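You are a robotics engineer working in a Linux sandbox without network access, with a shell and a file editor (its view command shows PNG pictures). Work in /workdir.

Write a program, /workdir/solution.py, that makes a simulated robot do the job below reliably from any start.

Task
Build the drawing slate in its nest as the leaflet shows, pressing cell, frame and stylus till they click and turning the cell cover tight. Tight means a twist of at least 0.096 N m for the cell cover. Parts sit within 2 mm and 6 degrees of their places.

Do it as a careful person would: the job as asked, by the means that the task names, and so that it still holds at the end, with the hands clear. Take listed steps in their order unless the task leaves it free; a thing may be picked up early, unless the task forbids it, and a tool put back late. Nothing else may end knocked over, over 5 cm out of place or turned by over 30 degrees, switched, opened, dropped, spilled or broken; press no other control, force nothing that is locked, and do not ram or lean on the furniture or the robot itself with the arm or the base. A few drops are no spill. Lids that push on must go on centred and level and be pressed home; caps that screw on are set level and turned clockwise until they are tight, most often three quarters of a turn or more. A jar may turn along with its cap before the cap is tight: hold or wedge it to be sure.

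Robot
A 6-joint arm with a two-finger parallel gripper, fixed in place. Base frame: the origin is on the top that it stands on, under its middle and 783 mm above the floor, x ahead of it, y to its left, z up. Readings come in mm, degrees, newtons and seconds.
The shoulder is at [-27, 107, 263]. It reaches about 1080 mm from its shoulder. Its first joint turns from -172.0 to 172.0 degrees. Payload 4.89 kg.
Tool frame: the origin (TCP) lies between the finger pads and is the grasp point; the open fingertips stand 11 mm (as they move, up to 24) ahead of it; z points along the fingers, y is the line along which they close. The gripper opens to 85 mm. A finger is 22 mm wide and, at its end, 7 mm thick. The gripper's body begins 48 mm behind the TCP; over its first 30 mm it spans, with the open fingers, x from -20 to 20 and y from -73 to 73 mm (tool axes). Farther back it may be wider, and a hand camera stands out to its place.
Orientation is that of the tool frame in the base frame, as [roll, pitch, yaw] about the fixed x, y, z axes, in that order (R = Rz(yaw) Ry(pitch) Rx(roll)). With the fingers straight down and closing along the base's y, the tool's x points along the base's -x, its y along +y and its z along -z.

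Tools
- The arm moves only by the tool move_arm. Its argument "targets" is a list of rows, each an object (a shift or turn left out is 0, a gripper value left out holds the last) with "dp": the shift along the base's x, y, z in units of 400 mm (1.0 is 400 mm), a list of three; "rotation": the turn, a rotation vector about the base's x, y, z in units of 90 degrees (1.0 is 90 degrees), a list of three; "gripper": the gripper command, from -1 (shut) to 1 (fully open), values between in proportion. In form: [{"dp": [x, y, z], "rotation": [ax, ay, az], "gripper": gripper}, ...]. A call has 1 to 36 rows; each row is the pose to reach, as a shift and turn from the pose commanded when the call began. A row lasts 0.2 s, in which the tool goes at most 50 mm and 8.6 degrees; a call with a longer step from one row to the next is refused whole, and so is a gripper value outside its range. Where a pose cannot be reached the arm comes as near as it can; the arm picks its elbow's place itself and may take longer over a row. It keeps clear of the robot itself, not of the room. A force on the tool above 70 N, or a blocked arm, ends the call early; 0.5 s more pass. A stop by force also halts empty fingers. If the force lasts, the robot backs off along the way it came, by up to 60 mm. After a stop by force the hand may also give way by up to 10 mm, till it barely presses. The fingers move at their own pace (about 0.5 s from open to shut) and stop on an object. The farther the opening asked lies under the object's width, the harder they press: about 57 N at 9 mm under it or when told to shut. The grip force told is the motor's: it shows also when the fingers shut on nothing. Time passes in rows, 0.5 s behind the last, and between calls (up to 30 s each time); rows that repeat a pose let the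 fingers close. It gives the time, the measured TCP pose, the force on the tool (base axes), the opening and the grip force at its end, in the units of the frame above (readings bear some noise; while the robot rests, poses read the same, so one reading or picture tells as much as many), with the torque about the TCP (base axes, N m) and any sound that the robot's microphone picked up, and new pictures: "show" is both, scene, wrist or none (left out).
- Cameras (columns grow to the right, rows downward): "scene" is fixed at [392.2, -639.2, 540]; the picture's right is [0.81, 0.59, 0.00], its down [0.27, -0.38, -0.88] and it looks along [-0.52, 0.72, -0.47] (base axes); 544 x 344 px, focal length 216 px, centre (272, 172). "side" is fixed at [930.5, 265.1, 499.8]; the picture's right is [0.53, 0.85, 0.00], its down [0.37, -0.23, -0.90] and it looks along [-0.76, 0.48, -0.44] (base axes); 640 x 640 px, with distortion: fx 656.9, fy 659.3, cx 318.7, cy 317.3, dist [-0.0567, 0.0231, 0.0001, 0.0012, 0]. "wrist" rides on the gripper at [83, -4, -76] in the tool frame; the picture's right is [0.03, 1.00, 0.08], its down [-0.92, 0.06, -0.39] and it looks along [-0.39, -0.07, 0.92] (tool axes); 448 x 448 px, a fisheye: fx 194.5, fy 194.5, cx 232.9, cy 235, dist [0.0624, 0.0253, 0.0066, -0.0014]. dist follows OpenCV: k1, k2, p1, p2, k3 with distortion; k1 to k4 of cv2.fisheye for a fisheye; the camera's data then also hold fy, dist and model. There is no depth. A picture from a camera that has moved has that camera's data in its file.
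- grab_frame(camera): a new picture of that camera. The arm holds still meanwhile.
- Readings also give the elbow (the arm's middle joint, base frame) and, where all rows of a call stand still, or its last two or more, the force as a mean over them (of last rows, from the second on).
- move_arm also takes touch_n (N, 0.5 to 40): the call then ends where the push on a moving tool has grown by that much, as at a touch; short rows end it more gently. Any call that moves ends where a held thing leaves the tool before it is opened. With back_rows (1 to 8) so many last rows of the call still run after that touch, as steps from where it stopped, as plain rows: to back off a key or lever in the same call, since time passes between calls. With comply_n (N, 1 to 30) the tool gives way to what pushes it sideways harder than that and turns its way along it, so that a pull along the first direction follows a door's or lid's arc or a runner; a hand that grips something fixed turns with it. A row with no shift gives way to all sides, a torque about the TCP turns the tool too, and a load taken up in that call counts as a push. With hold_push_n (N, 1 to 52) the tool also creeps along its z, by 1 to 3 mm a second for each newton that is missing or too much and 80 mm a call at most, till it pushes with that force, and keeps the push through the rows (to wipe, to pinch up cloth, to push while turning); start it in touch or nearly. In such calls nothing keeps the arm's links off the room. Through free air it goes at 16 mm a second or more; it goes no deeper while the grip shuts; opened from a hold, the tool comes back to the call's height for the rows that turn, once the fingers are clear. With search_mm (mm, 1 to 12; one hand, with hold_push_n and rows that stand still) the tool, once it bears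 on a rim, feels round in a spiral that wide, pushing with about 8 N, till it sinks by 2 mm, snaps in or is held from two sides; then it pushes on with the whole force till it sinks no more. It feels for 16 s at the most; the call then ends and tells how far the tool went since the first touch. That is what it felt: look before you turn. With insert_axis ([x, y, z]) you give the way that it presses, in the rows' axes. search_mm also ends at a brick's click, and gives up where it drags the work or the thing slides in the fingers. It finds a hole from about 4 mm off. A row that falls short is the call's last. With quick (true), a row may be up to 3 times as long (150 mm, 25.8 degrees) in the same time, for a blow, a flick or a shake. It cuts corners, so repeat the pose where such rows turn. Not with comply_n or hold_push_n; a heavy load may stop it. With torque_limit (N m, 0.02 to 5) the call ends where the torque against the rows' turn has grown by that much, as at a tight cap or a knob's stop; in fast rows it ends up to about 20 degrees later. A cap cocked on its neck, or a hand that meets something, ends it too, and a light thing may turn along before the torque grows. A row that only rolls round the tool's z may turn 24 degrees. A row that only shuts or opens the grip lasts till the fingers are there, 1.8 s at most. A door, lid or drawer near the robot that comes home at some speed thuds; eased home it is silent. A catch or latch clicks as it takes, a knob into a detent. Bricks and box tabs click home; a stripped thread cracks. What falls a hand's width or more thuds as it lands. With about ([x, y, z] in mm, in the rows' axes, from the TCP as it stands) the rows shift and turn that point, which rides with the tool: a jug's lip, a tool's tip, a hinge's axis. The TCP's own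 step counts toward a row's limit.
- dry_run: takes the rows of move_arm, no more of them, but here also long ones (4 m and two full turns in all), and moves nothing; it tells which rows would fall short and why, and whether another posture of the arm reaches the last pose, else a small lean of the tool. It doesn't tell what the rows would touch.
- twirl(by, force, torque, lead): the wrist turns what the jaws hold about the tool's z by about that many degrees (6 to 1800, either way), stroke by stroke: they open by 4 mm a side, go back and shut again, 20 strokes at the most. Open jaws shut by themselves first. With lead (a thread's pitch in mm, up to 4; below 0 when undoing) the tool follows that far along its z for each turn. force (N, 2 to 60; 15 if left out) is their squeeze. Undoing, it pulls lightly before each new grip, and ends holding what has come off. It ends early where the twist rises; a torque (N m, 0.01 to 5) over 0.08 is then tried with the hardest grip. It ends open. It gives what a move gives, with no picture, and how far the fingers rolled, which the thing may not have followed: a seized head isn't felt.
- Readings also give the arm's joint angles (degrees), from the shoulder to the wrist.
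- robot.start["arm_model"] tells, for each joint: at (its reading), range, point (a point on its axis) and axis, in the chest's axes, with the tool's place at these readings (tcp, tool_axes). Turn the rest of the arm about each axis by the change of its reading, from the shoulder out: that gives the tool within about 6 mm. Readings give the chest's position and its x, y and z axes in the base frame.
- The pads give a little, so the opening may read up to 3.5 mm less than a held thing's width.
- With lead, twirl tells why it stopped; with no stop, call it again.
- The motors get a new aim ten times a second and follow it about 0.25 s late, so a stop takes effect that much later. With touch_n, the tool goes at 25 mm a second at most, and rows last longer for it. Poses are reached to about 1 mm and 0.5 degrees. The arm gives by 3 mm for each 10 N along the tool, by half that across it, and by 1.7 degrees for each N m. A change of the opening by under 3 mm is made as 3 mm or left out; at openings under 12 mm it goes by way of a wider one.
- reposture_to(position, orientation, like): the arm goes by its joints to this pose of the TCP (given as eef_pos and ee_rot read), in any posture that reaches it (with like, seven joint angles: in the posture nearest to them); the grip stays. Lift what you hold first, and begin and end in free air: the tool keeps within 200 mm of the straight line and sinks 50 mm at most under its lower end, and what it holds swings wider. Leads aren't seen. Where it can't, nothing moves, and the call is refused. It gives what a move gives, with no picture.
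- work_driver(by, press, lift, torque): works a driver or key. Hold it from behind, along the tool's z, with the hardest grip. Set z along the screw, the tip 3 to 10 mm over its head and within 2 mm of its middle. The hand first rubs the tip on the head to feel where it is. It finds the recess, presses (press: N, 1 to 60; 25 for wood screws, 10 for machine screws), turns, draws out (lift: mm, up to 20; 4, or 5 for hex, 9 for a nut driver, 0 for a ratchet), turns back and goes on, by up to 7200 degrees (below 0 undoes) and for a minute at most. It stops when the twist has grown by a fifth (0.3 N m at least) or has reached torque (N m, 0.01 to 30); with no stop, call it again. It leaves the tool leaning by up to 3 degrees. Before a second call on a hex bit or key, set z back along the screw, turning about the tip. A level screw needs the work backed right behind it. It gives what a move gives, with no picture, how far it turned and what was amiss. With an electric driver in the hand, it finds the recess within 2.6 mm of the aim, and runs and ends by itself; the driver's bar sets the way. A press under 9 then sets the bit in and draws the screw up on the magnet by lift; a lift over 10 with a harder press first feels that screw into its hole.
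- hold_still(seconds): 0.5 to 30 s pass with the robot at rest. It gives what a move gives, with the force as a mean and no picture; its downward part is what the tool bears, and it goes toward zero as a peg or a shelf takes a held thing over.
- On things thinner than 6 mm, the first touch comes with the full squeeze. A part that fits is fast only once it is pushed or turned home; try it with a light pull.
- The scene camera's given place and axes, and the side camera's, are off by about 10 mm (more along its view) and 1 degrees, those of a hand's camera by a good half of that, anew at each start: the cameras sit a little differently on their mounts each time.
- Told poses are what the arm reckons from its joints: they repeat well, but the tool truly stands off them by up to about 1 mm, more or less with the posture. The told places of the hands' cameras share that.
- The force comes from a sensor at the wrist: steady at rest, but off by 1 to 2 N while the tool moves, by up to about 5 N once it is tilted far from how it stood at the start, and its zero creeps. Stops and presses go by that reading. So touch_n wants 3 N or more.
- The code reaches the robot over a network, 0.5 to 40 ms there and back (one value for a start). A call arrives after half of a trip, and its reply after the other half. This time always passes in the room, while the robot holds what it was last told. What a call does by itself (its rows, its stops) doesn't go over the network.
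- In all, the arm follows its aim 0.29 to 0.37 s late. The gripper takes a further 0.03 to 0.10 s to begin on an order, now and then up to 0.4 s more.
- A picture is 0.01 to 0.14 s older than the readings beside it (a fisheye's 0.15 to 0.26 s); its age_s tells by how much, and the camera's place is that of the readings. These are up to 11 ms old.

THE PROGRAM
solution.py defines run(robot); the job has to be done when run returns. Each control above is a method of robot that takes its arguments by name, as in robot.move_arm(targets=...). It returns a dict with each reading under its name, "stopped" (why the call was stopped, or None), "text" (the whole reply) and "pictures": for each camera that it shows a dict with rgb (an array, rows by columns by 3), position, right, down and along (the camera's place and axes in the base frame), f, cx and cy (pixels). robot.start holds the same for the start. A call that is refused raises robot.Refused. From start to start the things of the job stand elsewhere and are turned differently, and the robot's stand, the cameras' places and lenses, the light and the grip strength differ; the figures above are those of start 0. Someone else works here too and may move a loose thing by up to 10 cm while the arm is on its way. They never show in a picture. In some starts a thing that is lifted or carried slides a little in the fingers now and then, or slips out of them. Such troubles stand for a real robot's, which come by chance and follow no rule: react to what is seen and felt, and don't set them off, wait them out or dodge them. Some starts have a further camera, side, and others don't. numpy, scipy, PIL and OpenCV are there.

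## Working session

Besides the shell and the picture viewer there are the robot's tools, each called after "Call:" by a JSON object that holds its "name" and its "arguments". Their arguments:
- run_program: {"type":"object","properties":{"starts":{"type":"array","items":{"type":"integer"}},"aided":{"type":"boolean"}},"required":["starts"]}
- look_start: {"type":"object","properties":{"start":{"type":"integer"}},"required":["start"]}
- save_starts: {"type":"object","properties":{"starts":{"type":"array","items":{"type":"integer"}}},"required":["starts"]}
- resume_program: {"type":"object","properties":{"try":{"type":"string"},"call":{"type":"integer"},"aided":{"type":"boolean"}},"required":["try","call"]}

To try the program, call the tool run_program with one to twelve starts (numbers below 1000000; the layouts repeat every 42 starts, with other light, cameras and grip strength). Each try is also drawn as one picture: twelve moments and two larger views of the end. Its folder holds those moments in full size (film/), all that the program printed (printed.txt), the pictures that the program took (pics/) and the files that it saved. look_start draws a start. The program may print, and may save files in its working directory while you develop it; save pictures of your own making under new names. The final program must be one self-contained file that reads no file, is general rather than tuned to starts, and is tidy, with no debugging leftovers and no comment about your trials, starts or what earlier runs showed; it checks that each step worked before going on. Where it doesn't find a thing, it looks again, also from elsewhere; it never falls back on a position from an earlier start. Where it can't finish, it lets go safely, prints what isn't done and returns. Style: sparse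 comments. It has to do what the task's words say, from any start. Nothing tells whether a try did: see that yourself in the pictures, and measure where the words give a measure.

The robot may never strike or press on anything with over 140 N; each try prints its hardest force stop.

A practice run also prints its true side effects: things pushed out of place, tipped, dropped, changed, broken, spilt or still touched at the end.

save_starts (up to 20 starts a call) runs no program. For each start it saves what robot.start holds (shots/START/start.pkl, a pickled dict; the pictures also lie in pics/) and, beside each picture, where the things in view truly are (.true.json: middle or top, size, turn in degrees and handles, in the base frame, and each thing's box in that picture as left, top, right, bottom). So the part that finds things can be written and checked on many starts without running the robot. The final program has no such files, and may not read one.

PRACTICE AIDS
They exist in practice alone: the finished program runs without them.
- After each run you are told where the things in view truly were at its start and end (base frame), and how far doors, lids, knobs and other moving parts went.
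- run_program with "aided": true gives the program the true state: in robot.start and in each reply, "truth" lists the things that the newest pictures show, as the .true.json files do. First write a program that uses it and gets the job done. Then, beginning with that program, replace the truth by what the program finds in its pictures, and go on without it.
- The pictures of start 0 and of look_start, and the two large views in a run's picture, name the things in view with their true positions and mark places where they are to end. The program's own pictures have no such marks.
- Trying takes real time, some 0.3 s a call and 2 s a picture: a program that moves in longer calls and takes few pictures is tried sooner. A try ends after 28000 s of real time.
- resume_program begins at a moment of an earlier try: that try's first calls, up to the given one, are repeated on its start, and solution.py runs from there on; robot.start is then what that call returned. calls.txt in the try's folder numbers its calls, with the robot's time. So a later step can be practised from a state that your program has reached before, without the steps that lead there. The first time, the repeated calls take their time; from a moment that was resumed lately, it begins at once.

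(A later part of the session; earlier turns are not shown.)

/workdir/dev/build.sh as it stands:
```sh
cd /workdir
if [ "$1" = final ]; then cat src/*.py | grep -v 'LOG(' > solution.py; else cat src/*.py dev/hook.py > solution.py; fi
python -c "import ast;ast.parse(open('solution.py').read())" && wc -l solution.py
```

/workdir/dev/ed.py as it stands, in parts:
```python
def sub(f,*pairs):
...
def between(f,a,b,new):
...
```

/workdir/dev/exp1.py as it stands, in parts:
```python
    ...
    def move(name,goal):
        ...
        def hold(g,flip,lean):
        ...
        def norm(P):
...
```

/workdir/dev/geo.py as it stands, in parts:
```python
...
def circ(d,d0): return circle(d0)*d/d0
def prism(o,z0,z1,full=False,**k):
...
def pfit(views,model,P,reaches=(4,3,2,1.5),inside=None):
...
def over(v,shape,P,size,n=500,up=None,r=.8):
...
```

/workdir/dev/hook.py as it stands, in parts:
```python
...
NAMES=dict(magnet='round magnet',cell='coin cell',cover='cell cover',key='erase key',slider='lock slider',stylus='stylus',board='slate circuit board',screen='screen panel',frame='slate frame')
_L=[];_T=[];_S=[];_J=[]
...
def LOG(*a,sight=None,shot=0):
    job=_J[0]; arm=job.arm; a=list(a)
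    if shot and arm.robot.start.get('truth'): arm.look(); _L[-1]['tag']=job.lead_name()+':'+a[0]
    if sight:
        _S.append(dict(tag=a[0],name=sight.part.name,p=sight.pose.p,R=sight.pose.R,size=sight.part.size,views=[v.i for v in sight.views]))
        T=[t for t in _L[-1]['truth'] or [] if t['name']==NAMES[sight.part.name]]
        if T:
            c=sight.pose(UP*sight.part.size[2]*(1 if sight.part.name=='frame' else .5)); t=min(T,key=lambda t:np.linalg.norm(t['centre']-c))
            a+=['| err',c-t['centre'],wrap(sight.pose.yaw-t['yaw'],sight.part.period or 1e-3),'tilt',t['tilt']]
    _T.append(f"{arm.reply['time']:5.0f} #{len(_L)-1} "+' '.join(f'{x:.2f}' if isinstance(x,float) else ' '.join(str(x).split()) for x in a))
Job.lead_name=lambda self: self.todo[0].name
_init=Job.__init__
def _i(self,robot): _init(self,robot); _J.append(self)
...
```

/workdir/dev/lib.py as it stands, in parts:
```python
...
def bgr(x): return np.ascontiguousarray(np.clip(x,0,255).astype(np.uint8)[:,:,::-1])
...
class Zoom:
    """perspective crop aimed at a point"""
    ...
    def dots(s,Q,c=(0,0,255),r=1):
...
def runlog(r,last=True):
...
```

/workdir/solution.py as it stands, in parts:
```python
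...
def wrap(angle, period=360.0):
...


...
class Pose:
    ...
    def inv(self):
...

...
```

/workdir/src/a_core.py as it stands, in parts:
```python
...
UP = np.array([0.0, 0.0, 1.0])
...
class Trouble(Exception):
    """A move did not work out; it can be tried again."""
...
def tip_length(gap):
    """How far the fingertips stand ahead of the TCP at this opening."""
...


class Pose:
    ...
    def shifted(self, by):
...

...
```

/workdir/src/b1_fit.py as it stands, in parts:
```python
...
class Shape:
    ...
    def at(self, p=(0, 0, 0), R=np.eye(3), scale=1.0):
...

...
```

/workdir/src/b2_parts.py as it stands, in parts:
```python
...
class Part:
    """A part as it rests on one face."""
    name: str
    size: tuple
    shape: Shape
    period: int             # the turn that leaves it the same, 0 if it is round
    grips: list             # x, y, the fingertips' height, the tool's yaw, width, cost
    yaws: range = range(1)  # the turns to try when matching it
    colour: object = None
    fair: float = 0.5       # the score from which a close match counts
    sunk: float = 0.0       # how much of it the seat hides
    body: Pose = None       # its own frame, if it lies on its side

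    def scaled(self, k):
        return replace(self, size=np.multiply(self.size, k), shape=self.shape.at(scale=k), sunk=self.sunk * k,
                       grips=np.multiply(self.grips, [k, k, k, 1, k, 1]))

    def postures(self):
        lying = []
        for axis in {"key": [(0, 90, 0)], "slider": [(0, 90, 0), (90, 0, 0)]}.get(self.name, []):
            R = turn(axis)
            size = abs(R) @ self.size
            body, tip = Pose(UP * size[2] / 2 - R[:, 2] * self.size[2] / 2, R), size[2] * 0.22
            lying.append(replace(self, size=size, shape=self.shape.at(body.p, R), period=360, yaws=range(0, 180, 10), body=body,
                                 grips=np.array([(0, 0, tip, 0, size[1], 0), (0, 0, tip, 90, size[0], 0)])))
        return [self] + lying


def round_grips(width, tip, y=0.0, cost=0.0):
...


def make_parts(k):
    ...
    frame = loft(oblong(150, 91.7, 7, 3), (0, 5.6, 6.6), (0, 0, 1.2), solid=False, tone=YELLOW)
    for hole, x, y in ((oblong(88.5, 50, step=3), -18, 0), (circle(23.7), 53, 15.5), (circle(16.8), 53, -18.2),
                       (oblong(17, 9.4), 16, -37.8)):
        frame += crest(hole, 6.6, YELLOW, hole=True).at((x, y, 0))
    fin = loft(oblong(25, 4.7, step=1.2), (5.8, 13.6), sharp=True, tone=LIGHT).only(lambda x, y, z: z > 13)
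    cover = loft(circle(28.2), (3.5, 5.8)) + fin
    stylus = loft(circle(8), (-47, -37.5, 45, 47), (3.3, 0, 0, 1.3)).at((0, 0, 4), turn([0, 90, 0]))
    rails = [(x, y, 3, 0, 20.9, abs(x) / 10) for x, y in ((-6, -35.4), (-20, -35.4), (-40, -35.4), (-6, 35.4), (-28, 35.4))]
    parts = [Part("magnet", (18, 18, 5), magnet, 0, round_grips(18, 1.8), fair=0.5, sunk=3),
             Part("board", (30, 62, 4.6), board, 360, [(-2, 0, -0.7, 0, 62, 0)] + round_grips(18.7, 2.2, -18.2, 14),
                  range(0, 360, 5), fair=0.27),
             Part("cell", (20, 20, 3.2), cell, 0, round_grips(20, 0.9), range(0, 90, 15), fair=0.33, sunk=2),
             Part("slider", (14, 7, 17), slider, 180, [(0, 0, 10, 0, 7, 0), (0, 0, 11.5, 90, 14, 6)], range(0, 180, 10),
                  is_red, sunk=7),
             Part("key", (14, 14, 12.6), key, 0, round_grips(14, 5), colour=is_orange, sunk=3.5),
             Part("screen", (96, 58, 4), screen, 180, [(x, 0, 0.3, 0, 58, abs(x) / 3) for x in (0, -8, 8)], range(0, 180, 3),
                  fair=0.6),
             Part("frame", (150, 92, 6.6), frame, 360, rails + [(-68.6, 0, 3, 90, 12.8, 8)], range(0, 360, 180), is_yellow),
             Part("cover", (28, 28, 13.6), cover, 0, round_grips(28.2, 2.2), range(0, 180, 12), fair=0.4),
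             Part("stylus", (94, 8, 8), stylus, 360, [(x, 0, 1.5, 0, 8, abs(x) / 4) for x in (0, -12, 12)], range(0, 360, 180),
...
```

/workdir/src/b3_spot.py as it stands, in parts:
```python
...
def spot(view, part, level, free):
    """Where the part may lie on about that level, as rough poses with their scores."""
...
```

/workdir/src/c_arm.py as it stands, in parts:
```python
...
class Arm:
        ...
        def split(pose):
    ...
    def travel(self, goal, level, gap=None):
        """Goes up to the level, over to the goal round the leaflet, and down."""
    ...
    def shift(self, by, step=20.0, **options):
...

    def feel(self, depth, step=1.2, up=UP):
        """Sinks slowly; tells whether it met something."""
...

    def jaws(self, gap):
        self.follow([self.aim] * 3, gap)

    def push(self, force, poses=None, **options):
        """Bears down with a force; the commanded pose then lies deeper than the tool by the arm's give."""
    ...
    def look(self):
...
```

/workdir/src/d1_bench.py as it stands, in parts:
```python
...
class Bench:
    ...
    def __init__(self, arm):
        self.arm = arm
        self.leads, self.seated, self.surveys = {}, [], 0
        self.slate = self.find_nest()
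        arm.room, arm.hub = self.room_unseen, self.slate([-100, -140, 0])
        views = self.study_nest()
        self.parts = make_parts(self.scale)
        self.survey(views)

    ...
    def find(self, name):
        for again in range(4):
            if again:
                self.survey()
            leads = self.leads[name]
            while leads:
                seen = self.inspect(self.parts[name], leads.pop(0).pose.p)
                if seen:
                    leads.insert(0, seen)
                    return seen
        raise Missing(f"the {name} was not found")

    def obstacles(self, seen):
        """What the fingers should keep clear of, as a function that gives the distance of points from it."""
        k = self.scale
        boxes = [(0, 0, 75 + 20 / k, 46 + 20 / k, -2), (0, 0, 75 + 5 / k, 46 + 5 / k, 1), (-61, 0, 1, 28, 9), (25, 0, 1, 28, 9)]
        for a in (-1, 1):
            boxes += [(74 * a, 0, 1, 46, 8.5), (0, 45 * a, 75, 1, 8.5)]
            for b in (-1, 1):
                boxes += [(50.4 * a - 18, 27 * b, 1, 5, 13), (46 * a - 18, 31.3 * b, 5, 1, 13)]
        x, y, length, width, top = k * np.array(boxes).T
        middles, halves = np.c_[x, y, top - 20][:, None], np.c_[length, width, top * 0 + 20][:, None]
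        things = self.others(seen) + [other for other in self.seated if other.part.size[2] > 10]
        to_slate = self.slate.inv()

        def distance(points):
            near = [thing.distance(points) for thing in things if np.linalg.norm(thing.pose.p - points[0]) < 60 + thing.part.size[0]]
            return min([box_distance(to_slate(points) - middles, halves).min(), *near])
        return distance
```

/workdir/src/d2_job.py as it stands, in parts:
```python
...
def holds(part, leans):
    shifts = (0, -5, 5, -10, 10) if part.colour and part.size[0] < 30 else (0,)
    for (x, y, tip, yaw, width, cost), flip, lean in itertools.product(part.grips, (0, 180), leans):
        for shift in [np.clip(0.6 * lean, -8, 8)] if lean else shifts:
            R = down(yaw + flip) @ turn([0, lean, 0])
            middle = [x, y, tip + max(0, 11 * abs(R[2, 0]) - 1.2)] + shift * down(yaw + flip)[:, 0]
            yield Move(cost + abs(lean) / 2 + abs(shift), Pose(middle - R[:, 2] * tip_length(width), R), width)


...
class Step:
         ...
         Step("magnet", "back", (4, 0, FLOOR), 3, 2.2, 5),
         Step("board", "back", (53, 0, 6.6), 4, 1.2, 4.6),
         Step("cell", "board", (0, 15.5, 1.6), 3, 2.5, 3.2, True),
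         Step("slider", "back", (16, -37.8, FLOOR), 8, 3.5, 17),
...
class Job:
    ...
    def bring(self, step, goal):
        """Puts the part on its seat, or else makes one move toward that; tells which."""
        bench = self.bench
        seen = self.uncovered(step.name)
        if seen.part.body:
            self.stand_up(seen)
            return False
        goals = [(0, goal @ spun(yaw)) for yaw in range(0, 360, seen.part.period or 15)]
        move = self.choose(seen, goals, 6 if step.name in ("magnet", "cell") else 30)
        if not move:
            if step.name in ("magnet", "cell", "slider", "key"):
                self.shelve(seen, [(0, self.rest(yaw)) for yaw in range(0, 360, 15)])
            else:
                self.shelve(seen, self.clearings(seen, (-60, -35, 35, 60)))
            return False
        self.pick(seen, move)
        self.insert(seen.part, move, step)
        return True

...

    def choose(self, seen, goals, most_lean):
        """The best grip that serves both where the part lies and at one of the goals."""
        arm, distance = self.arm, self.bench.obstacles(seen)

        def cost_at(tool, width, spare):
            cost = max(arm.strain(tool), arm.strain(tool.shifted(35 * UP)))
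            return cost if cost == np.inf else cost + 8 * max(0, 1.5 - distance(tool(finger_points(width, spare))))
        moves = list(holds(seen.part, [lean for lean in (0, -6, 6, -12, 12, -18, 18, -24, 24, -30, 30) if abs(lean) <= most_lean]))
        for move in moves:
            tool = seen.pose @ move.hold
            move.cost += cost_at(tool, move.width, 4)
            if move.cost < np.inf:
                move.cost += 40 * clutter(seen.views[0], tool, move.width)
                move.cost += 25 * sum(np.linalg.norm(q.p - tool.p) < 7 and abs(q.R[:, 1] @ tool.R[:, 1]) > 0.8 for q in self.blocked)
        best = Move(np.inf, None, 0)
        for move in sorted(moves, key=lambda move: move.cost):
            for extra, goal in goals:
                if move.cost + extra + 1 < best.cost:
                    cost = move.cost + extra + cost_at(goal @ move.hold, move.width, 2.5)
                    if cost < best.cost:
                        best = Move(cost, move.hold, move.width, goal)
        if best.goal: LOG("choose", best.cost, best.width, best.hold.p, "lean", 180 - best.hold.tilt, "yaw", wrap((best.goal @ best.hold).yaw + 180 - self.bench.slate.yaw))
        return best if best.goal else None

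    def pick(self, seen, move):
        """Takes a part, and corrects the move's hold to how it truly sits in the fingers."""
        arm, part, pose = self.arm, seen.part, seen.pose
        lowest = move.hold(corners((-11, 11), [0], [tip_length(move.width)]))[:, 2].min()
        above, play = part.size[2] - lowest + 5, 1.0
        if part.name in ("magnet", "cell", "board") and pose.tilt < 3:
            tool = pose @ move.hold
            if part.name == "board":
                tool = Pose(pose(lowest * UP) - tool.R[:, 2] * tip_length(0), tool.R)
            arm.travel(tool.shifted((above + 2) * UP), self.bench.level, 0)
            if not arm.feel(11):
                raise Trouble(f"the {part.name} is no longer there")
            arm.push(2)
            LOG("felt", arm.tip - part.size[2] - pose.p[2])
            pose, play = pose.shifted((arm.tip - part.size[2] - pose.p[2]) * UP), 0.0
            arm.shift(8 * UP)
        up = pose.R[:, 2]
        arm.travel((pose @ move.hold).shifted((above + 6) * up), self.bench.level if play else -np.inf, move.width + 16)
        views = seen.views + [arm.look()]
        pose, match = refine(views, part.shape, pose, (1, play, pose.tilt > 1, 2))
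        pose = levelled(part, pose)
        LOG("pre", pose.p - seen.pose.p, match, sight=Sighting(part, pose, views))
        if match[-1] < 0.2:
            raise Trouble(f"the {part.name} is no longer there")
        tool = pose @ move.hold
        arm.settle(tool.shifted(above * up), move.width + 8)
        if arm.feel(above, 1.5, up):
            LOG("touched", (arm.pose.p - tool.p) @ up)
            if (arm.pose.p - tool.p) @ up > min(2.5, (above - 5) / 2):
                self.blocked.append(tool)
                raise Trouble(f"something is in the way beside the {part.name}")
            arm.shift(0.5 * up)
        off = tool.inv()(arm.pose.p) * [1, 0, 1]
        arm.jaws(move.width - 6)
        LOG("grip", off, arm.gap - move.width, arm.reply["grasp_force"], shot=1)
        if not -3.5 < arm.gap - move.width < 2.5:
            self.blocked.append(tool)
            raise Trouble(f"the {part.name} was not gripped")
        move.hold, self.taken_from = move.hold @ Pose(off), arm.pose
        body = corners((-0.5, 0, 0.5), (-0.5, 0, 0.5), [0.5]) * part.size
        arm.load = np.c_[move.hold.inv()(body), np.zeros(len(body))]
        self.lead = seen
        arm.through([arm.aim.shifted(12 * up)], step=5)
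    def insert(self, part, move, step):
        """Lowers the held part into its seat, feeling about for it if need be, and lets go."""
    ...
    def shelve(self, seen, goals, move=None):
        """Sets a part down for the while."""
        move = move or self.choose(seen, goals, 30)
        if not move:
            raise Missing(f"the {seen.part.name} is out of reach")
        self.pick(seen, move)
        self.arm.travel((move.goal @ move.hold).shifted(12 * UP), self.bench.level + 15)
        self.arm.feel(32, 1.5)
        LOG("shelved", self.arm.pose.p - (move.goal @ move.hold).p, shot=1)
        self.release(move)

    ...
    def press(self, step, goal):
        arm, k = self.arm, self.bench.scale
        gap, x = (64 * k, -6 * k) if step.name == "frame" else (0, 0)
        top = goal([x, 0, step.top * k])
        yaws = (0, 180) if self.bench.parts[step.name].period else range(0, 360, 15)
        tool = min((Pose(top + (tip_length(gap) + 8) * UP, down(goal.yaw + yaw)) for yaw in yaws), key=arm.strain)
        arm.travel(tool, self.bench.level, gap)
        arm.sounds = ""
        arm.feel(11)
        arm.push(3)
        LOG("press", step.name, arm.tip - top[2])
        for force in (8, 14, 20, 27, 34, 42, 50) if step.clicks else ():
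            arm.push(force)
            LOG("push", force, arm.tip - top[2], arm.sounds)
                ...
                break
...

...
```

```bash
cd /workdir && cat dev/exp1.py | head -120; cat > dev/show.py <<'E'
# python dev/show.py RUN i,j,k [size]  zoom on fingertips (size 0: whole picture)
from geo import *
V,S,k=runlog(sys.argv[1]); size=float(sys.argv[3]) if len(sys.argv)>3 else 0
ims=[]
for i in map(int,sys.argv[2].split(',')):
    v=V[i]
    im=Zoom(v,v.tool([0,0,tip_length(v.gap)]),size,448).im if size else bgr(v.rgb)
    cv2.putText(im,f'{i} {v.tag}',(5,20),0,.6,(0,255,255),2); ims.append(im)
n=3 if len(ims)!=4 else 2
while len(ims)>n and len(ims)%n: ims.append(ims[0]*0)
cv2.imwrite('v/a.png',np.vstack([np.hstack(ims[i:i+n]) for i in range(0,len(ims),n)]))
E
python dev/show.py 022_start1 42,43,50,51,54,67 80
```

```text
import pickle,time,traceback
def run(robot):
    try: exp(robot)
    except Exception: traceback.print_exc()
    pickle.dump(dict(L=L),open('log.pkl','wb')); open('log.txt','w').write('\n'.join(TXT))
L=[];TXT=[]
def exp(robot):
    np.set_printoptions(suppress=True,precision=2)
    arm=Arm(robot)
    def log(*a): TXT.append(' '.join(str(x) for x in a))
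    def shot(tag):
        r=robot.grab_frame(camera='wrist'); pic=r['pictures']['wrist']
        L.append(dict(tag=tag,pic=pic,p=arm.pose.p,R=arm.pose.R,gap=arm.gap,truth=r['truth'],mount=(arm.mount.p.copy(),arm.mount.R.copy())))
        return View(pic,arm.pose,arm.gap,arm.mount)
    b0=arm.bearing(arm.pose.p); S=None
    for d in (0,45,-45):
        b=b0+d; Z=turn([0,0,b])
        arm.travel(Pose(np.r_[arm.shoulder[:2],0]+Z@[560,arm.offset,330],down(b)@turn([0,-15,0])),330)
        S=spot_nest(shot('search'))
        if S: break
    def room(P):
        q=S.inv()(P)
        return np.max([95-q[:,0],(-110+.5*q[:,2]-q[:,1])*.89,q[:,2]-285],0)
    arm.room=room; arm.hub=S([-100,-140,0]); eye=arm.eye
    def at(c,h,yaw):
        R=down(S.yaw+yaw); p=S([c[0],c[1],0])-R@eye; p[2]=S.p[2]+h
        return Pose(p,R)
    arm.travel(at((-40,-10),120,0),120); C=[shot('nest')]; S=spot_nest(C[0]) or S
    for c,h,yaw in (((0,30),60,-90),((-60,0),60,0),((0,-30),60,90)):
        arm.travel(at(c,h,yaw),70); C.append(shot('cal'))
    S,k,q=calibrate(C,S); log('cal',S.p,S.yaw,k,q,arm.mount.p,turn_of(arm.mount.R))
    def tipz(): return arm.pose([0,0,tip_length(arm.gap)])[2]
    zs=[]
    for x,y in ((-18,26),(-18,-26),(4,0),(25,0),(-18,58)):
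        arm.travel(Pose(S([x*k,y*k,24+20]),down(S.yaw)),S.p[2]+50,0)
        arm.feel(40,1.8); arm.shift(UP*2); arm.feel(4,.5); z1=tipz(); arm.push(3); log('touch',x,y,z1-S.p[2],tipz()-S.p[2],arm.reply['ft_force']); zs.append(tipz()); arm.shift(UP*10)
    dz=zs[0]-2.4*k-S.p[2]; S.p[2]+=dz; arm.mount.p+=C[0].told.R.T@UP*dz
    for x,yaw in ((0,-70),(40,0),(0,70)):
        arm.travel(Pose(S([x,0,42]),down(S.yaw+yaw)),S.p[2]+42,85); C.append(shot('cal2'))
    S,k,q=calibrate(C,S,True); log('cal',S.p,S.yaw,k,q,arm.mount.p,turn_of(arm.mount.R)); L[0]['S']=(S.p,S.R,k)
    O=[]
    for c,h,yaw in (((-340,30),140,0),((-340,-150),140,0),((-120,-140),130,0),((90,-190),130,-50)):
        q=at(c,h,yaw)
        while not arm.allows(q): q=q.shifted(-S.R[:,0]*10)
        arm.travel(q,130); O.append(shot('over'))
    LF,sc=search(C+O,LEAFLET,[S@Pose([118,-85,-8],turn([0,0,a])) for a in range(-8,9,2)],30,2); log('leaflet',S.inv()(LF.p),sc)
    face=(LF@Pose(R=turn([-28,0,0]))).inv()
    arm.room=lambda P: np.linalg.norm(np.maximum(0,abs(face(P)-[230,2,160])-[230,5,165]),axis=1)
    parts={p.name:p.scaled(k) for p in make_parts()}
    NAMES=dict(magnet='round magnet',cell='coin cell',cover='cell cover',key='erase key',slider='lock slider',stylus='stylus',board='slate circuit board',screen='screen panel',frame='slate frame')
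    level=S.p[2]+60
    def guess(name,inslate=False):
        for l in L[::-1]:
            for t in l['truth']:
                if t['name']==NAMES[name] and (abs(S.inv()(t['centre'])[:2])<[70,45]).all()==inslate:
                    return Pose(t['centre']-UP*parts[name].size[2]/2,turn([0,0,t['yaw']])),t
    def topview(c,h=55):
        o=[]
        for yaw in range(-165,166,15):
            for lean in (0,10,20,30):
                for f in(1,.6):
                    b=arm.bearing(c); R=turn(turn([0,0,b])@[0,-lean,0])@down(b+yaw)
                    q=Pose(np.r_[(c-f*R@eye)[:2],S.p[2]+h],R)
                    o.append((arm.strain(q)+lean+(1-f)*20+np.linalg.norm(turn_of(R@arm.aim.R.T))/60,q))
        return min(o,key=lambda x:x[0])[1]
    def measure(part,W,P,tilt=None):
        tilt=tilt if tilt is not None else 8 if part.name in('frame','stylus') else .3
        if part.colour: P,_=refine(W,part.shape,P,(3,2,tilt,5),part.colour,(14,10,7,4) if tilt>5 else (5,4))
        return refine(W,part.shape,P,(1,1,tilt,3))
    def state(tag): log('  ',tag,'tip',S.inv()(arm.pose([0,0,tip_length(arm.gap)])),'F',arm.reply['ft_force'],'M',arm.reply['moment'],'gap',arm.gap,arm.reply['grasp_force'],arm.reply['stopped'],'|',arm.sounds,'t',arm.reply['time']); arm.sounds=''
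    def move(name,goal):
        part=parts[name]; P,t=guess(name)
        arm.travel(topview(P.p,90 if name=='frame' else 55),level,85); W=[shot(name+':top')]; P,t=guess(name)
        P,q=measure(part,W,P)
        def hold(g,flip,lean):
            R=down(g[2]+flip)@turn([0,lean,0]); return Pose(np.r_[g[:2],part.tip]-R[:,2]*tip_length(g[3]),R)
        def norm(P):
            if name=='stylus':
                x=P.R[:,0]; y=unit(np.cross(UP,x)); return Pose(P([0,0,4*k])-4*k*np.cross(x,y),np.array([x,y,np.cross(x,y)]).T)
            return P
        P=norm(P); o=[]
        for g in part.grips:
            for flip in (0,180):
                for lean in (0,-6,6):
                    H=hold(g,flip,lean); c=arm.strain(P@H)+g[4]+abs(lean)
                    if c<np.inf:
                        for a in range(0,360,part.period or 15):
                            G=goal@Pose(R=turn([0,0,a])); T=G@H
                            o.append((c+arm.strain(T)+(abs(wrap(T.yaw-S.yaw,180))/30 if name=='magnet' else 0),H,G,g[3]))
        c,H,G,w=min(o,key=lambda x:x[0]); log(name,'cost',c,'w',w)
        up=part.size[2]-part.tip+8
        arm.travel((P@H).shifted(UP*up),level,w+10); W.append(shot(name+':pre')); P2,t=guess(name)
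        if np.linalg.norm(P2.p-P.p)>8: log('MOVED'); return move(name,goal)
        P,q=measure(part,W,P); P=norm(P); log('  meas',P([0,0,part.size[2]/2])-t['centre'],wrap(P.yaw-t['yaw']),P.tilt,t['tilt'],q,'z',P.p[2]-S.p[2])
        up-=5; arm.settle((P@H).shifted(UP*up)); hit=arm.feel(up,1.8); log('  at grip',hit,arm.pose.p-(P@H).p); shot(name+':open')
        arm.jaws(max(0,w-5)); state('gripped'); shot(name+':grip')
        H=P.inv()@arm.pose; H=Pose(H.p-H.R[:,1]*((H.p-[0,0,0])@H.R[:,1]-(min(o,key=lambda x:x[0])[1].p@H.R[:,1])),H.R)
        up={'slider':12,'frame':14,'stylus':10}.get(name,8)
        arm.travel((G@H).shifted(UP*(up+4)),level); arm.settle((G@H).shifted(UP*up)); shot(name+':above'); log('  above',(guess(name,True) or [0,0])[1],S.inv()(G.p))
        hit=arm.feel(up+1.5,1); log('  down',hit,(arm.pose.p-(G@H).p)@S.R); state('down'); shot(name+':down')
        return G,H,w
    def verify(name,G,w):
        part=parts[name]
        arm.shift(UP*14); arm.through([arm.aim.shifted(UP*6)],max(w+10,40)); W=[shot(name+':after')]
        arm.travel(topview(G.p,80 if name=='frame' else 55),level,85); W.append(shot(name+':check'))
        P,q=measure(part,W,G,4); D=G.inv()@P; S2,q2=refine(W,RIM,S,(.5,0,0,.5),reaches=(2,1.5))
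        log('  CHECK',name,(P.p-G.p)@S.R,turn_of(D.R),q,'slate',(S2.p-S.p)@S.R,S2.yaw-S.yaw)
        for t in L[-1]['truth']:
            if t['name']==NAMES[name]: log('  truth',S.inv()(t['centre'])/k,wrap(t['yaw']-S.yaw),t['tilt'])
        return P
    def seat(x,y,z): return Pose(np.array([x,y,z])*k)
    def simple(name,goal):
        G,H,w=move(name,goal); arm.jaws(w+5); state('released'); return verify(name,G,w)
    def press(P,gap,yaws,forces):
        q=min((Pose(P+UP*(tip_length(gap)+7),down(S.yaw+a)) for a in yaws),key=arm.strain)
        arm.travel(q,level,gap); arm.settle(q); arm.feel(10,1); state('touch')
        for f in forces:
            arm.push(f); c=arm.sounds; state('push %d'%f)
            if c: log(arm.reply['text'])
        arm.push(3); state('ease')
```

View /workdir/v/a.png

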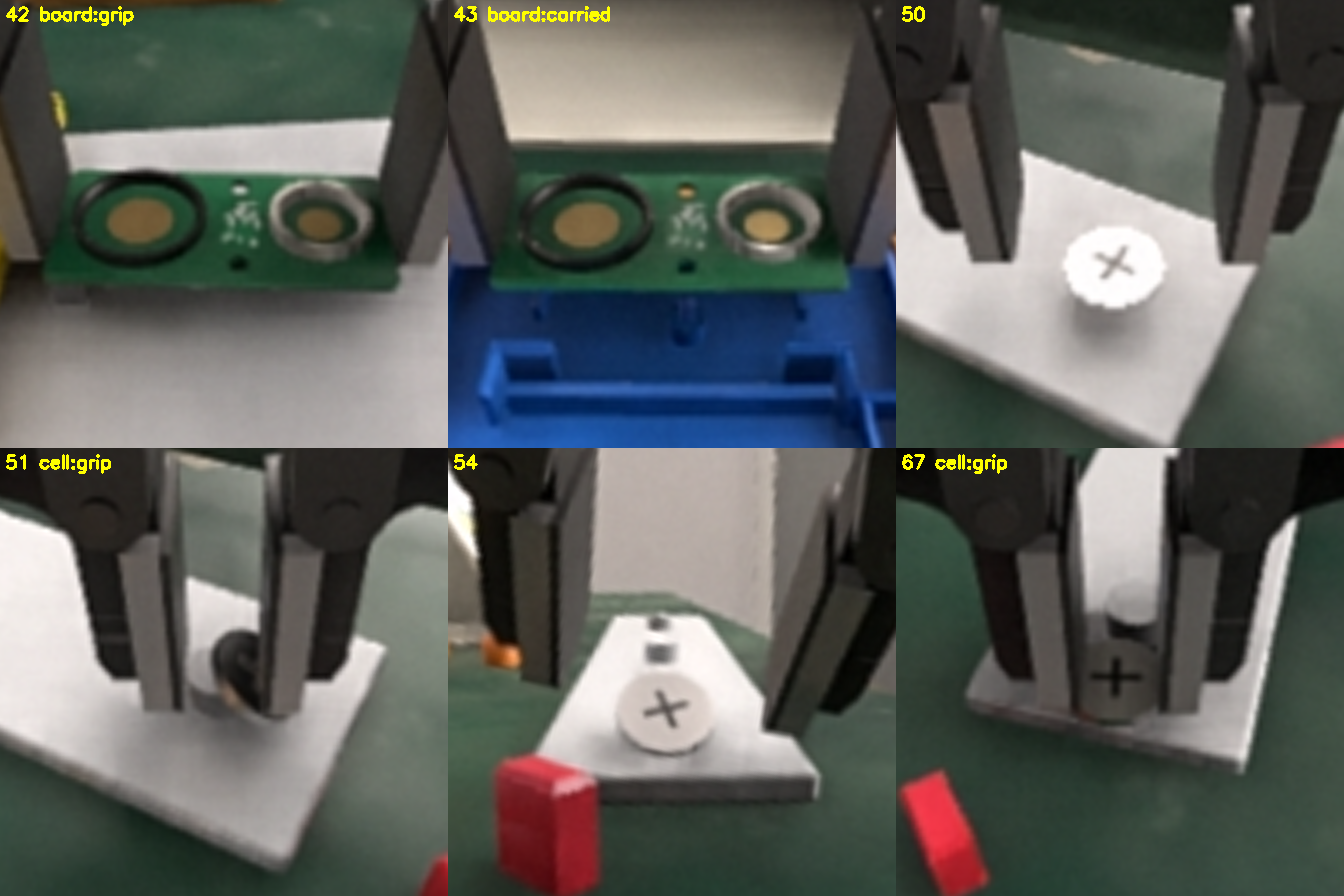

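```bash
cd /workdir && cat > dev/t.py <<'E'
from geo import *
V,S,k=runlog('022_start1')
W=V[2:8]
def model(p):
    s=None
    for a in (-1,1):
        for b in (-1,1):
            q=(prism(circ(p.d,7),2.4,p.h,tone=(0,0,0))+prism(circ(p.d2,3),p.h,p.h2,tone=(0,0,0))).at([a*p.x,b*p.y,0]); s=q if s is None else s+q
    return s.at(S.p,S.R,k)
r,sh=pfit(W,model,dict(x=(66,2),y=(37,2),d=(7,1),h=(9,2),d2=(3,0),h2=(11,0)))
ims=[]
for i in (2,4,5,7,20,45):
    ims.append(over(V[i],sh,S([55*k,0,5]),110,600,r=.6).im)
cv2.imwrite('v/a.png',np.vstack([np.hstack(ims[:3]),np.hstack(ims[3:6])]))
E
python dev/t.py
```

```text
x=66.20 y=37.12 d=4.79 h=8.91 q [0.73 0.64 0.49 0.59 0.64 0.66]Traceback (most recent call last):
  File "/workdir/dev/t.py", line 13, in <module>
    ims.append(over(V[i],sh,S([55*k,0,5]),110,600,r=.6).im)
               ^^^^^^^^^^^^^^^^^^^^^^^^^^^^^^^^^^^^^^^^^^^
AttributeError: 'numpy.ndarray' object has no attribute 'im'
```

View /workdir/v/a.png

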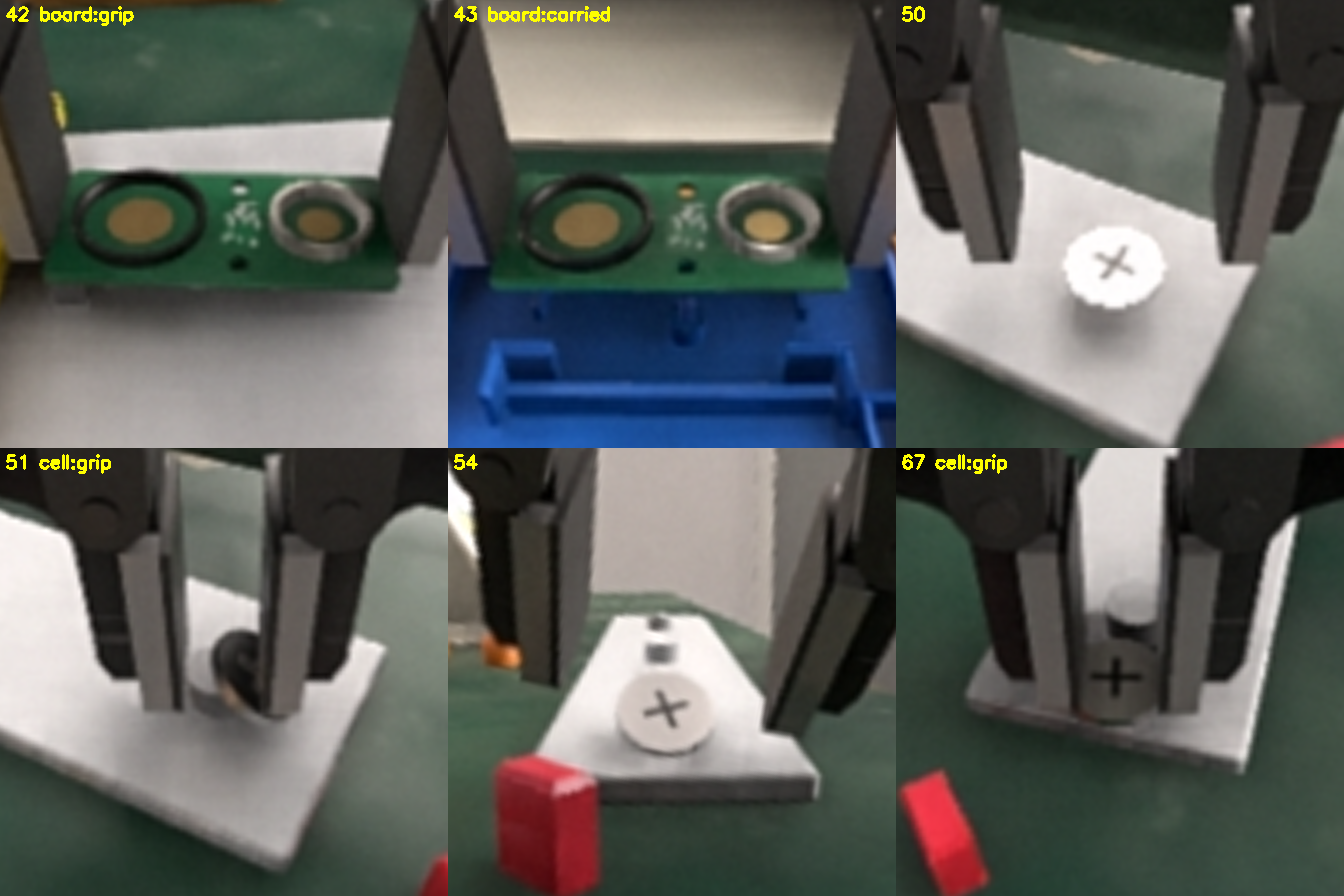

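```bash
cd /workdir && cat > dev/t.py <<'E'
from geo import *
V,S,k=runlog('022_start1')
ims=[]
for i in (4,6,7,43,45,47):
    z=Zoom(V[i],S([55*k,-20,5]),70,560)
    for x,y in ((66.2,-37.1),(42.5,-3.25),(63.5,-3.25)): z.dots(S(k*np.array([[x,y,h] for h in (2.45,6.6,9.5,12)])),r=1.5)
    ims.append(z.im)
cv2.imwrite('v/a.png',np.vstack([np.hstack(ims[:3]),np.hstack(ims[3:6])]))
for i in (43,44,45,46,47):
    for t in V[i].truth:
        if t['name']=='slate circuit board': print(S.inv()(t['centre'])/k,t['tilt'],t['size'],wrap(t['yaw']-S.yaw))
E
python dev/t.py; grep -A14 '^board' runs/014_start1/log.txt;  grep -A24 '^cell' runs/014_start1/log.txt | cut -c1-200; grep -n 'Part("cell\|Part("board' runs/014_start1/solution.py
```

```text
[52.52 -0.12 22.75] 0 [28.0, 58.0, 4.0] -0.8302536226669872
[53.79 -0.92  9.91] 0 [28.0, 58.0, 4.0] -0.8302536226669872
[53.79 -0.92  9.91] 0 [28.0, 58.0, 4.0] -0.8302536226669872
[53.79 -0.92  9.91] 0 [28.0, 58.0, 4.0] -0.8302536226669872
[53.79 -0.92  9.91] 0 [28.0, 58.0, 4.0] -0.8302536226669872
board cost 6.936524906749542 w 58.11526235402999
  meas [ 0.33  0.54 -0.52] 0.19998364712478178 0.210187596030764 0 [0.67 0.48] z 5.449523818026542
  at grip False [-0.51  0.85  0.03]
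   gripped tip [-206.84  -28.23    5.91] F [-0.6, -0.3, 4.8] M [0.04, 0.01, -0.01] gap 58.1 31.6 None |  t 191.0
  above {'name': 'slate circuit board', 'centre': [160.0, 806.0, 15.0], 'size': [28.0, 58.0, 4.0], 'yaw': 76.0, 'tilt': 0, 'foot_top_z': [13.0, 17.0]} [49.68  0.    6.19]
  down False [-0.28  0.23  0.51]
   down tip [48.2   0.25  6.92] F [-0.7, -0.2, 2.4] M [-0.01, -0.17, -0.01] gap 58.1 32.0 None |  t 203.0
   released tip [47.95  0.13  6.97] F [-0.7, -0.3, 0.3] M [0.04, -0.11, 0.0] gap 63.7 0.1 None |  t 204.5
  CHECK board [-0.32 -0.4  -0.95] [-2.61  0.11 -0.7 ] [0.52 0.45] slate [ 0.05  0.36 -0.  ] 0.013510667112399233
  truth [52.36 -0.05  9.69] -0.8563339423801608 0
cell cost 1.0643095590343494 w 18.74685882388064
  meas [ 0.64 -0.24 -0.22] -0.038793413217149464 0.0790420160167404 0 [0.84 0.7 ] z 5.406902945757919
  at grip False [ 0.14  0.42 -0.04]
   gripped tip [ -78.82 -133.35    6.55] F [-0.6, -0.3, 0.0] M [0.03, -0.1, 0.02] gap 17.8 26.1 None |  t 226.2
  above {'name': 'coin cell', 'centre': [145.0, 809.0, 15.0], 'size': [19.0, 18.0, 3.0], 'yaw': 16.0, 'tilt': 1, 'foot_top_z': [14.0, 17.0]} [49.54 14.13  7.62]
cell cost 1.0643095590343494 w 18.74685882388064
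  meas [ 0.64 -0.24 -0.22] -0.038793413217149464 0.0790420160167404 0 [0.84 0.7 ] z 5.406902945757919
  at grip False [ 0.14  0.42 -0.04]
   gripped tip [ -78.82 -133.35    6.55] F [-0.6, -0.3, 0.0] M [0.03, -0.1, 0.02] gap 17.8 26.1 None |  t 226.2
  above {'name': 'coin cell', 'centre': [145.0, 809.0, 15.0], 'size': [19.0, 18.0, 3.0], 'yaw': 16.0, 'tilt': 1, 'foot_top_z': [14.0, 17.0]} [49.54 14.13  7.62]
  down True [0.32 0.41 1.92]
   down tip [50.   14.12 10.41] F [-0.5, 0.3, 0.3] M [-0.02, -0.08, 0.02] gap 17.8 25.6 stopped in row 10: the force on the tool changed by as much as was asked; the commanded pose now lies on the row
   released tip [50.1  14.2  11.45] F [-1.0, 1.1, 1.8] M [-0.04, -0.08, 0.02] gap 23.4 0.0 None |  t 239.7
  CHECK cell [-0.35  0.27  2.56] [ 0.3   0.13 -0.04] [0.78 0.95] slate [ 0.28  0.59 -0.  ] -0.02534391913972911
  truth [52.08 15.23 11.8 ] -60.85633394238015 0
   touch tip [49.95 14.33 12.28] F [-0.5, 0.2, 0.6] M [-0.01, -0.12, 0.01] gap 0.0 44.3 stopped in row 9: the force on the tool changed by as much as was asked; the commanded pose now lies on the row'
   push 4 tip [50.44 14.44 11.98] F [-0.6, -0.2, 3.7] M [-0.05, -0.08, 0.0] gap 0.0 43.5 None |  t 259.2
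   push 8 tip [50.07 14.24 11.68] F [-0.6, 0.3, 7.1] M [-0.04, -0.09, 0.0] gap 0.0 43.3 None |  t 261.1
   push 14 tip [50.63 14.51 10.18] F [-1.1, -1.6, 12.9] M [-0.09, -0.04, 0.02] gap 0.0 44.2 None |  t 262.9
   push 20 tip [50.88 14.56  9.98] F [-1.5, -4.0, 18.8] M [-0.15, -0.04, 0.04] gap 0.0 43.5 None |  t 264.7
   push 28 tip [51.1  14.51  9.78] F [-2.1, -7.5, 26.4] M [-0.2, -0.01, 0.02] gap 0.0 44.0 None |  t 266.6
   push 36 tip [50.98 14.58  9.78] F [-3.0, -11.0, 35.1] M [-0.31, -0.02, 0.02] gap 0.0 43.6 None |  t 268.4
   ease tip [50.18 14.44 10.68] F [-0.3, 1.0, 3.4] M [-0.04, -0.07, 0.02] gap 0.0 43.4 None |  t 270.3
  CHECK cell [-0.31  0.04  1.67] [ 0.1   0.79 28.76] [0.83 0.94] slate [ 0.3   0.59 -0.  ] 0.03884179047220471
  truth [52.32 14.19 10.74] -60.85633394238015 0
slider cost 1.0037195964609569 w 6.561400588358224
  meas [-0.52 -0.22  0.71] 0.8547996871277803 0.5658694877076951 0 [0.83 0.83] z -7.126878190209238
  at grip False [0.36 0.1  0.51]
   gripped tip [-128.42 -112.1     3.52] F [-0.6, -0.1, 0.4] M [0.01, -0.09, 0.0] gap 6.3 52.5 None |  t 293.6
  above {'name': 'lock slider', 'centre': [186.0, 764.0, 21.0], 'size': [13.0, 7.0, 16.0], 'yaw': -104.0, 'tilt': 1, 'foot_top_z': [13.0, 29.0]} [ 15.   -35.43   2.25]
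422:            Part("board", (30, 62, 4.6), 360, -1.5, board, [(-2, 0, 0, 62, 0)]),
423:            Part("cell", (20, 20, 3.2), 0, 0.9, cell),
```

View /workdir/v/a.png

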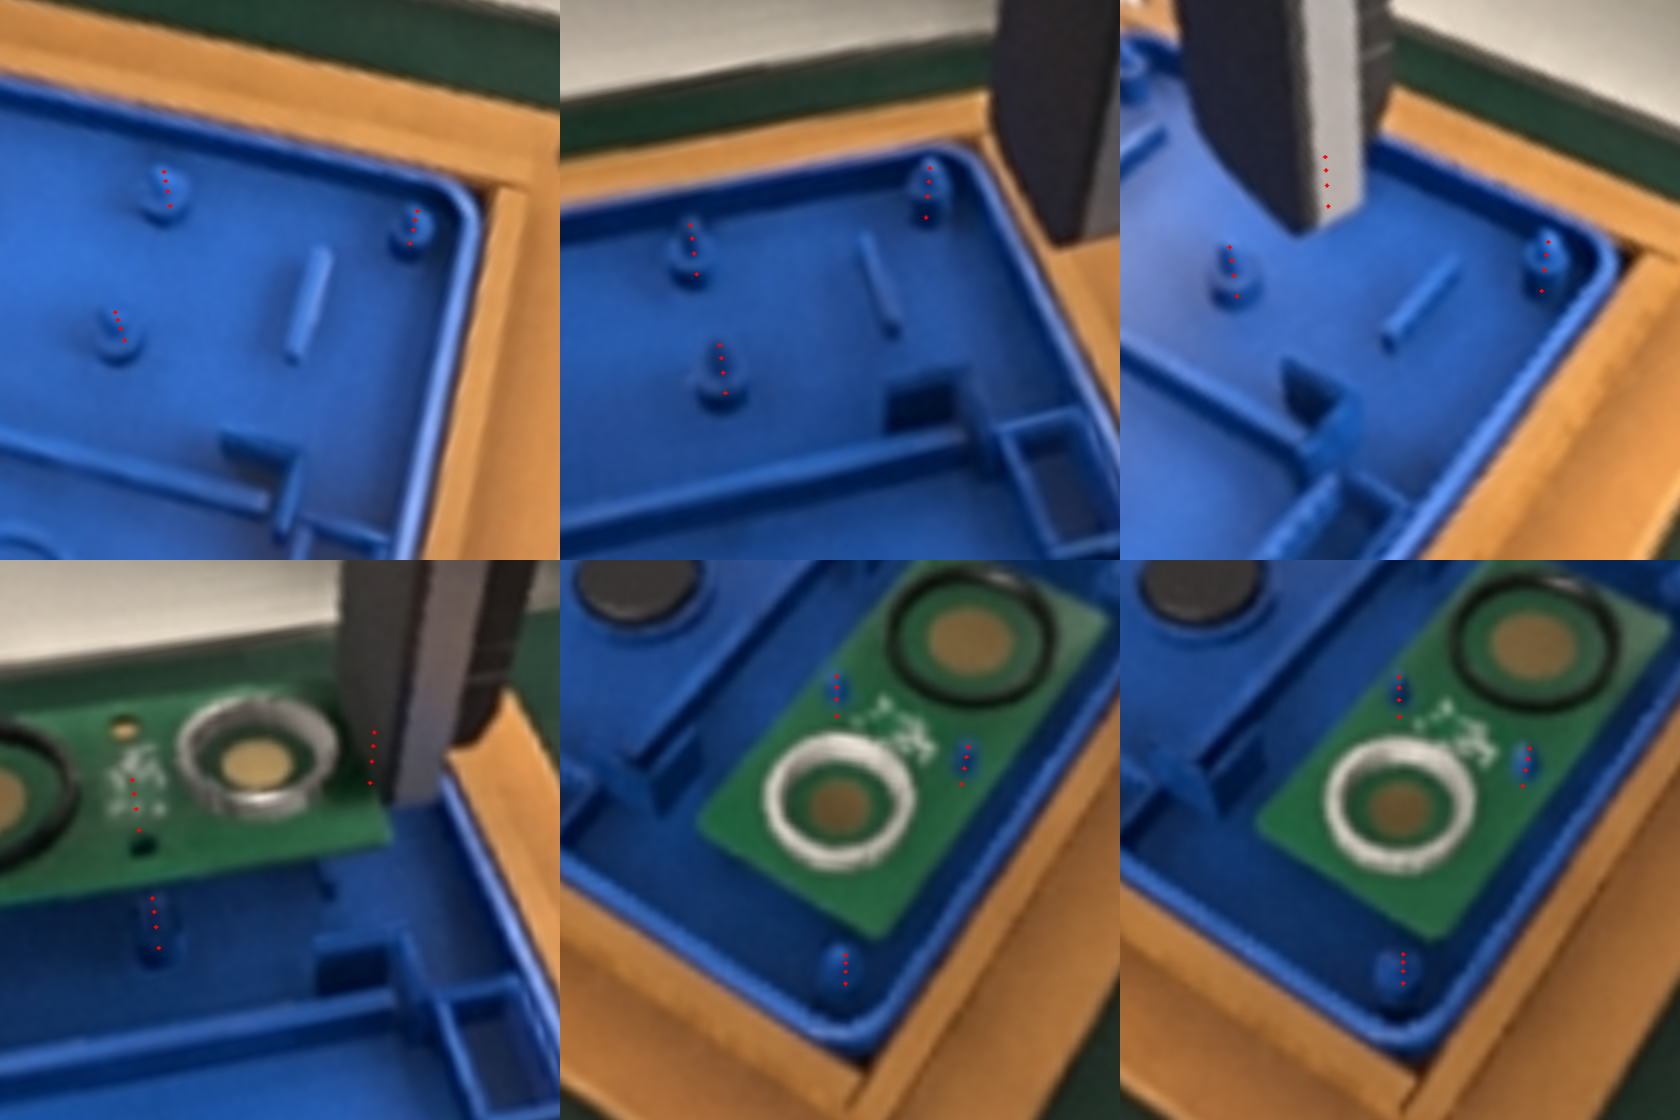

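```bash
cd /workdir
cat > dev/e.py <<'E'
from ed import *
sub('src/b2_parts.py',
'''    body: Pose = None       # its own frame, if it lies on its side
''','''    body: Pose = None       # its own frame, if it lies on its side

    @property
    def crown(self):
        """Its highest spot."""
        return self.size * [0, -0.293 if self.name == "board" else 0, 1]
''',
'''[(-2, 0, -0.7, 0, 62, 0)] + round_grips(18.7, 2.2, -18.2, 14),
                  range(0, 360, 5), fair=0.27),''','''edges + round_grips(18.7, 1.9, -18.2, 30), range(0, 360, 5), fair=0.27),''',
'''    parts = [Part("magnet", (18, 18, 5), magnet, 0, round_grips(18, 1.8), fair=0.5, sunk=3),''',
'''    edges = [(-2, 0, -1, 0, 62, 0), (0, 0, -0.8, 90, 30, 3)]
    parts = [Part("magnet", (18, 18, 5), magnet, 0, round_grips(18, 1.7), sunk=3),''',
'round_grips(20, 0.9)','round_grips(20, 0.3)')
sub('src/c_arm.py','''    def jaws(self, gap):''','''    def sink(self, goal, up=UP):
        """Feels its way down to just the goal's height; tells whether it met something."""
        for _ in range(3):
            short = (self.pose.p - goal.p) @ up
            if short > 0.3 and self.feel(short, 1.5, up):
                return True
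        return False

    def jaws(self, gap):''')
sub('src/d1_bench.py',
'''        self.leads, self.seated, self.surveys = {}, [], 0
''','''        self.leads, self.seated, self.posts, self.surveys = {}, [], [], 0
''',
'''                    leads.insert(0, seen)
                    return seen
''','''                    leads.insert(0, seen)
                    x, y, z = self.slate.inv()(seen.pose.p) / self.scale
                    if name in ("magnet", "cell") and z > 3 and abs(y) > 70 and seen.pose.tilt < 3:
                        self.posts.append((x, y, 5, 5, z))
                    return seen
''',
'''(0, 45 * a, 75, 1, 8.5)]
''','''(0, 45 * a, 75, 1, 8.5), (53 + 10.5 * a, -3.25, 1, 1, 12.2)]
''',
'''(46 * a - 18, 31.3 * b, 5, 1, 13)]
        x, y, length, width, top = k * np.array(boxes).T
''','''(46 * a - 18, 31.3 * b, 5, 1, 13), (66.2 * a, 37.1 * b, 2, 2, 12)]
        if seen.pose.tilt > 12:
            boxes.append((0, 0, 900, 900, self.slate.inv()(seen.outline)[:, 2].min() / k))
        x, y, length, width, top = k * np.array(boxes + self.posts).T
''')
sub('src/d2_job.py',
'max(0, 11 * abs(R[2, 0]) - 1.2)','max(0, 11 * abs(R[2, 0]) - 0.6)',
'Step("board", "back", (53, 0, 6.6), 4, 1.2, 4.6)','Step("board", "back", (53, 0, 6.6), 5.6, 4.0, 4.6)',
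'Step("cell", "board", (0, 15.5, 1.6), 3, 2.5, 3.2, True)','Step("cell", "board", (0, 15.5, 1.6), 3, 3.5, 3.2, True)',
'''move = self.choose(seen, goals, 6 if step.name in ("magnet", "cell") else 30)''','''move = self.choose(seen, goals, 6 if step.name in ("magnet", "cell") else 30, max(0.0, step.slack - 1.2))''',
'''    def choose(self, seen, goals, most_lean):
        """The best grip that serves both where the part lies and at one of the goals."""''','''    def choose(self, seen, goals, most_lean=30, drop=0.0):
        """The best grip that serves both where the part lies and so far above one of the goals."""''',
'cost_at(goal @ move.hold, move.width, 2.5)','cost_at(goal.shifted(drop * UP) @ move.hold, move.width, 2.5)',
'self.choose(seen, goals, 30)','self.choose(seen, goals)')
between('src/d2_job.py','''        if part.name in ("magnet", "cell", "board") and pose.tilt < 3:''','''        views = seen.views + [arm.look()]''','''        thin, level = part.name in ("magnet", "cell", "board"), self.bench.level
        if thin and pose.tilt < 3:
            R = pose.R @ move.hold.R
            arm.travel(Pose(pose(part.crown) + 7 * UP - R @ [-9 * np.sign(np.round(R[2, 0], 1)), 0, tip_length(0)], R), level, 0)
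            if not arm.feel(11):
                raise Trouble(f"the {part.name} is no longer there")
            arm.push(2)
            rise, level = arm.tip - pose(part.crown)[2], -np.inf
            LOG("felt", rise)
            if rise < 3:
                pose, play = pose.shifted(rise * UP), 0.0
            arm.shift(11 * UP)
        up = pose.R[:, 2]
        arm.travel((pose @ move.hold).shifted((above + 6) * up), level, move.width + 16)
''')
between('src/d2_job.py','''        if arm.feel(above, 1.5, up):''','''        LOG("grip"''','''        if arm.sink(tool.shifted(-1.5 * thin * play * up), up):
            LOG("touched", (arm.pose.p - tool.p) @ up)
            if (arm.pose.p - tool.p) @ up > min(2.5, (above - 5) / 2 + play):
                self.blocked.append(tool)
                raise Trouble(f"something is in the way beside the {part.name}")
            arm.push(1.5)
            arm.shift((0.5 + tip_length(move.width) - tip_length(arm.gap)) * up)
        arm.jaws(move.width - 6)
        off = tool.inv()(arm.pose.p) * [1, 0, 1]
''')
sub('src/d2_job.py','''        gap, x = (64 * k, -6 * k) if step.name == "frame" else (0, 0)
        top = goal([x, 0, step.top * k])
''','''        gap, x = (64 * k, -6 * k) if step.name == "frame" else (0, 0)
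        top = goal([x, self.bench.parts[step.name].crown[1], step.top * k])
''')
sub('dev/hook.py','''arm.look(); _L[-1]['tag']=job.lead_name()+':'+a[0]
''','''
        arm.look(); n=job.holding; _L[-1]['tag']=n+':'+a[0]
        T=[t for t in _L[-1]['truth'] if t['name']==NAMES[n]]
        if T:
            t=min(T,key=lambda t:np.linalg.norm(t['centre']-arm.pose.p)); a+=['| hand',arm.pose.inv()(t['centre'])-[0,0,tip_length(arm.gap)],round(wrap(t['yaw']-arm.pose.yaw)),'tilt',t['tilt']]
''','''Job.lead_name=lambda self: self.todo[0].name
''','''_pick=Job.pick
def _p(self,seen,*a): self.holding=seen.part.name; return _pick(self,seen,*a)
Job.pick=_p
''')
E
python dev/e.py; sh dev/build.sh
```

```text
1415 solution.py
```

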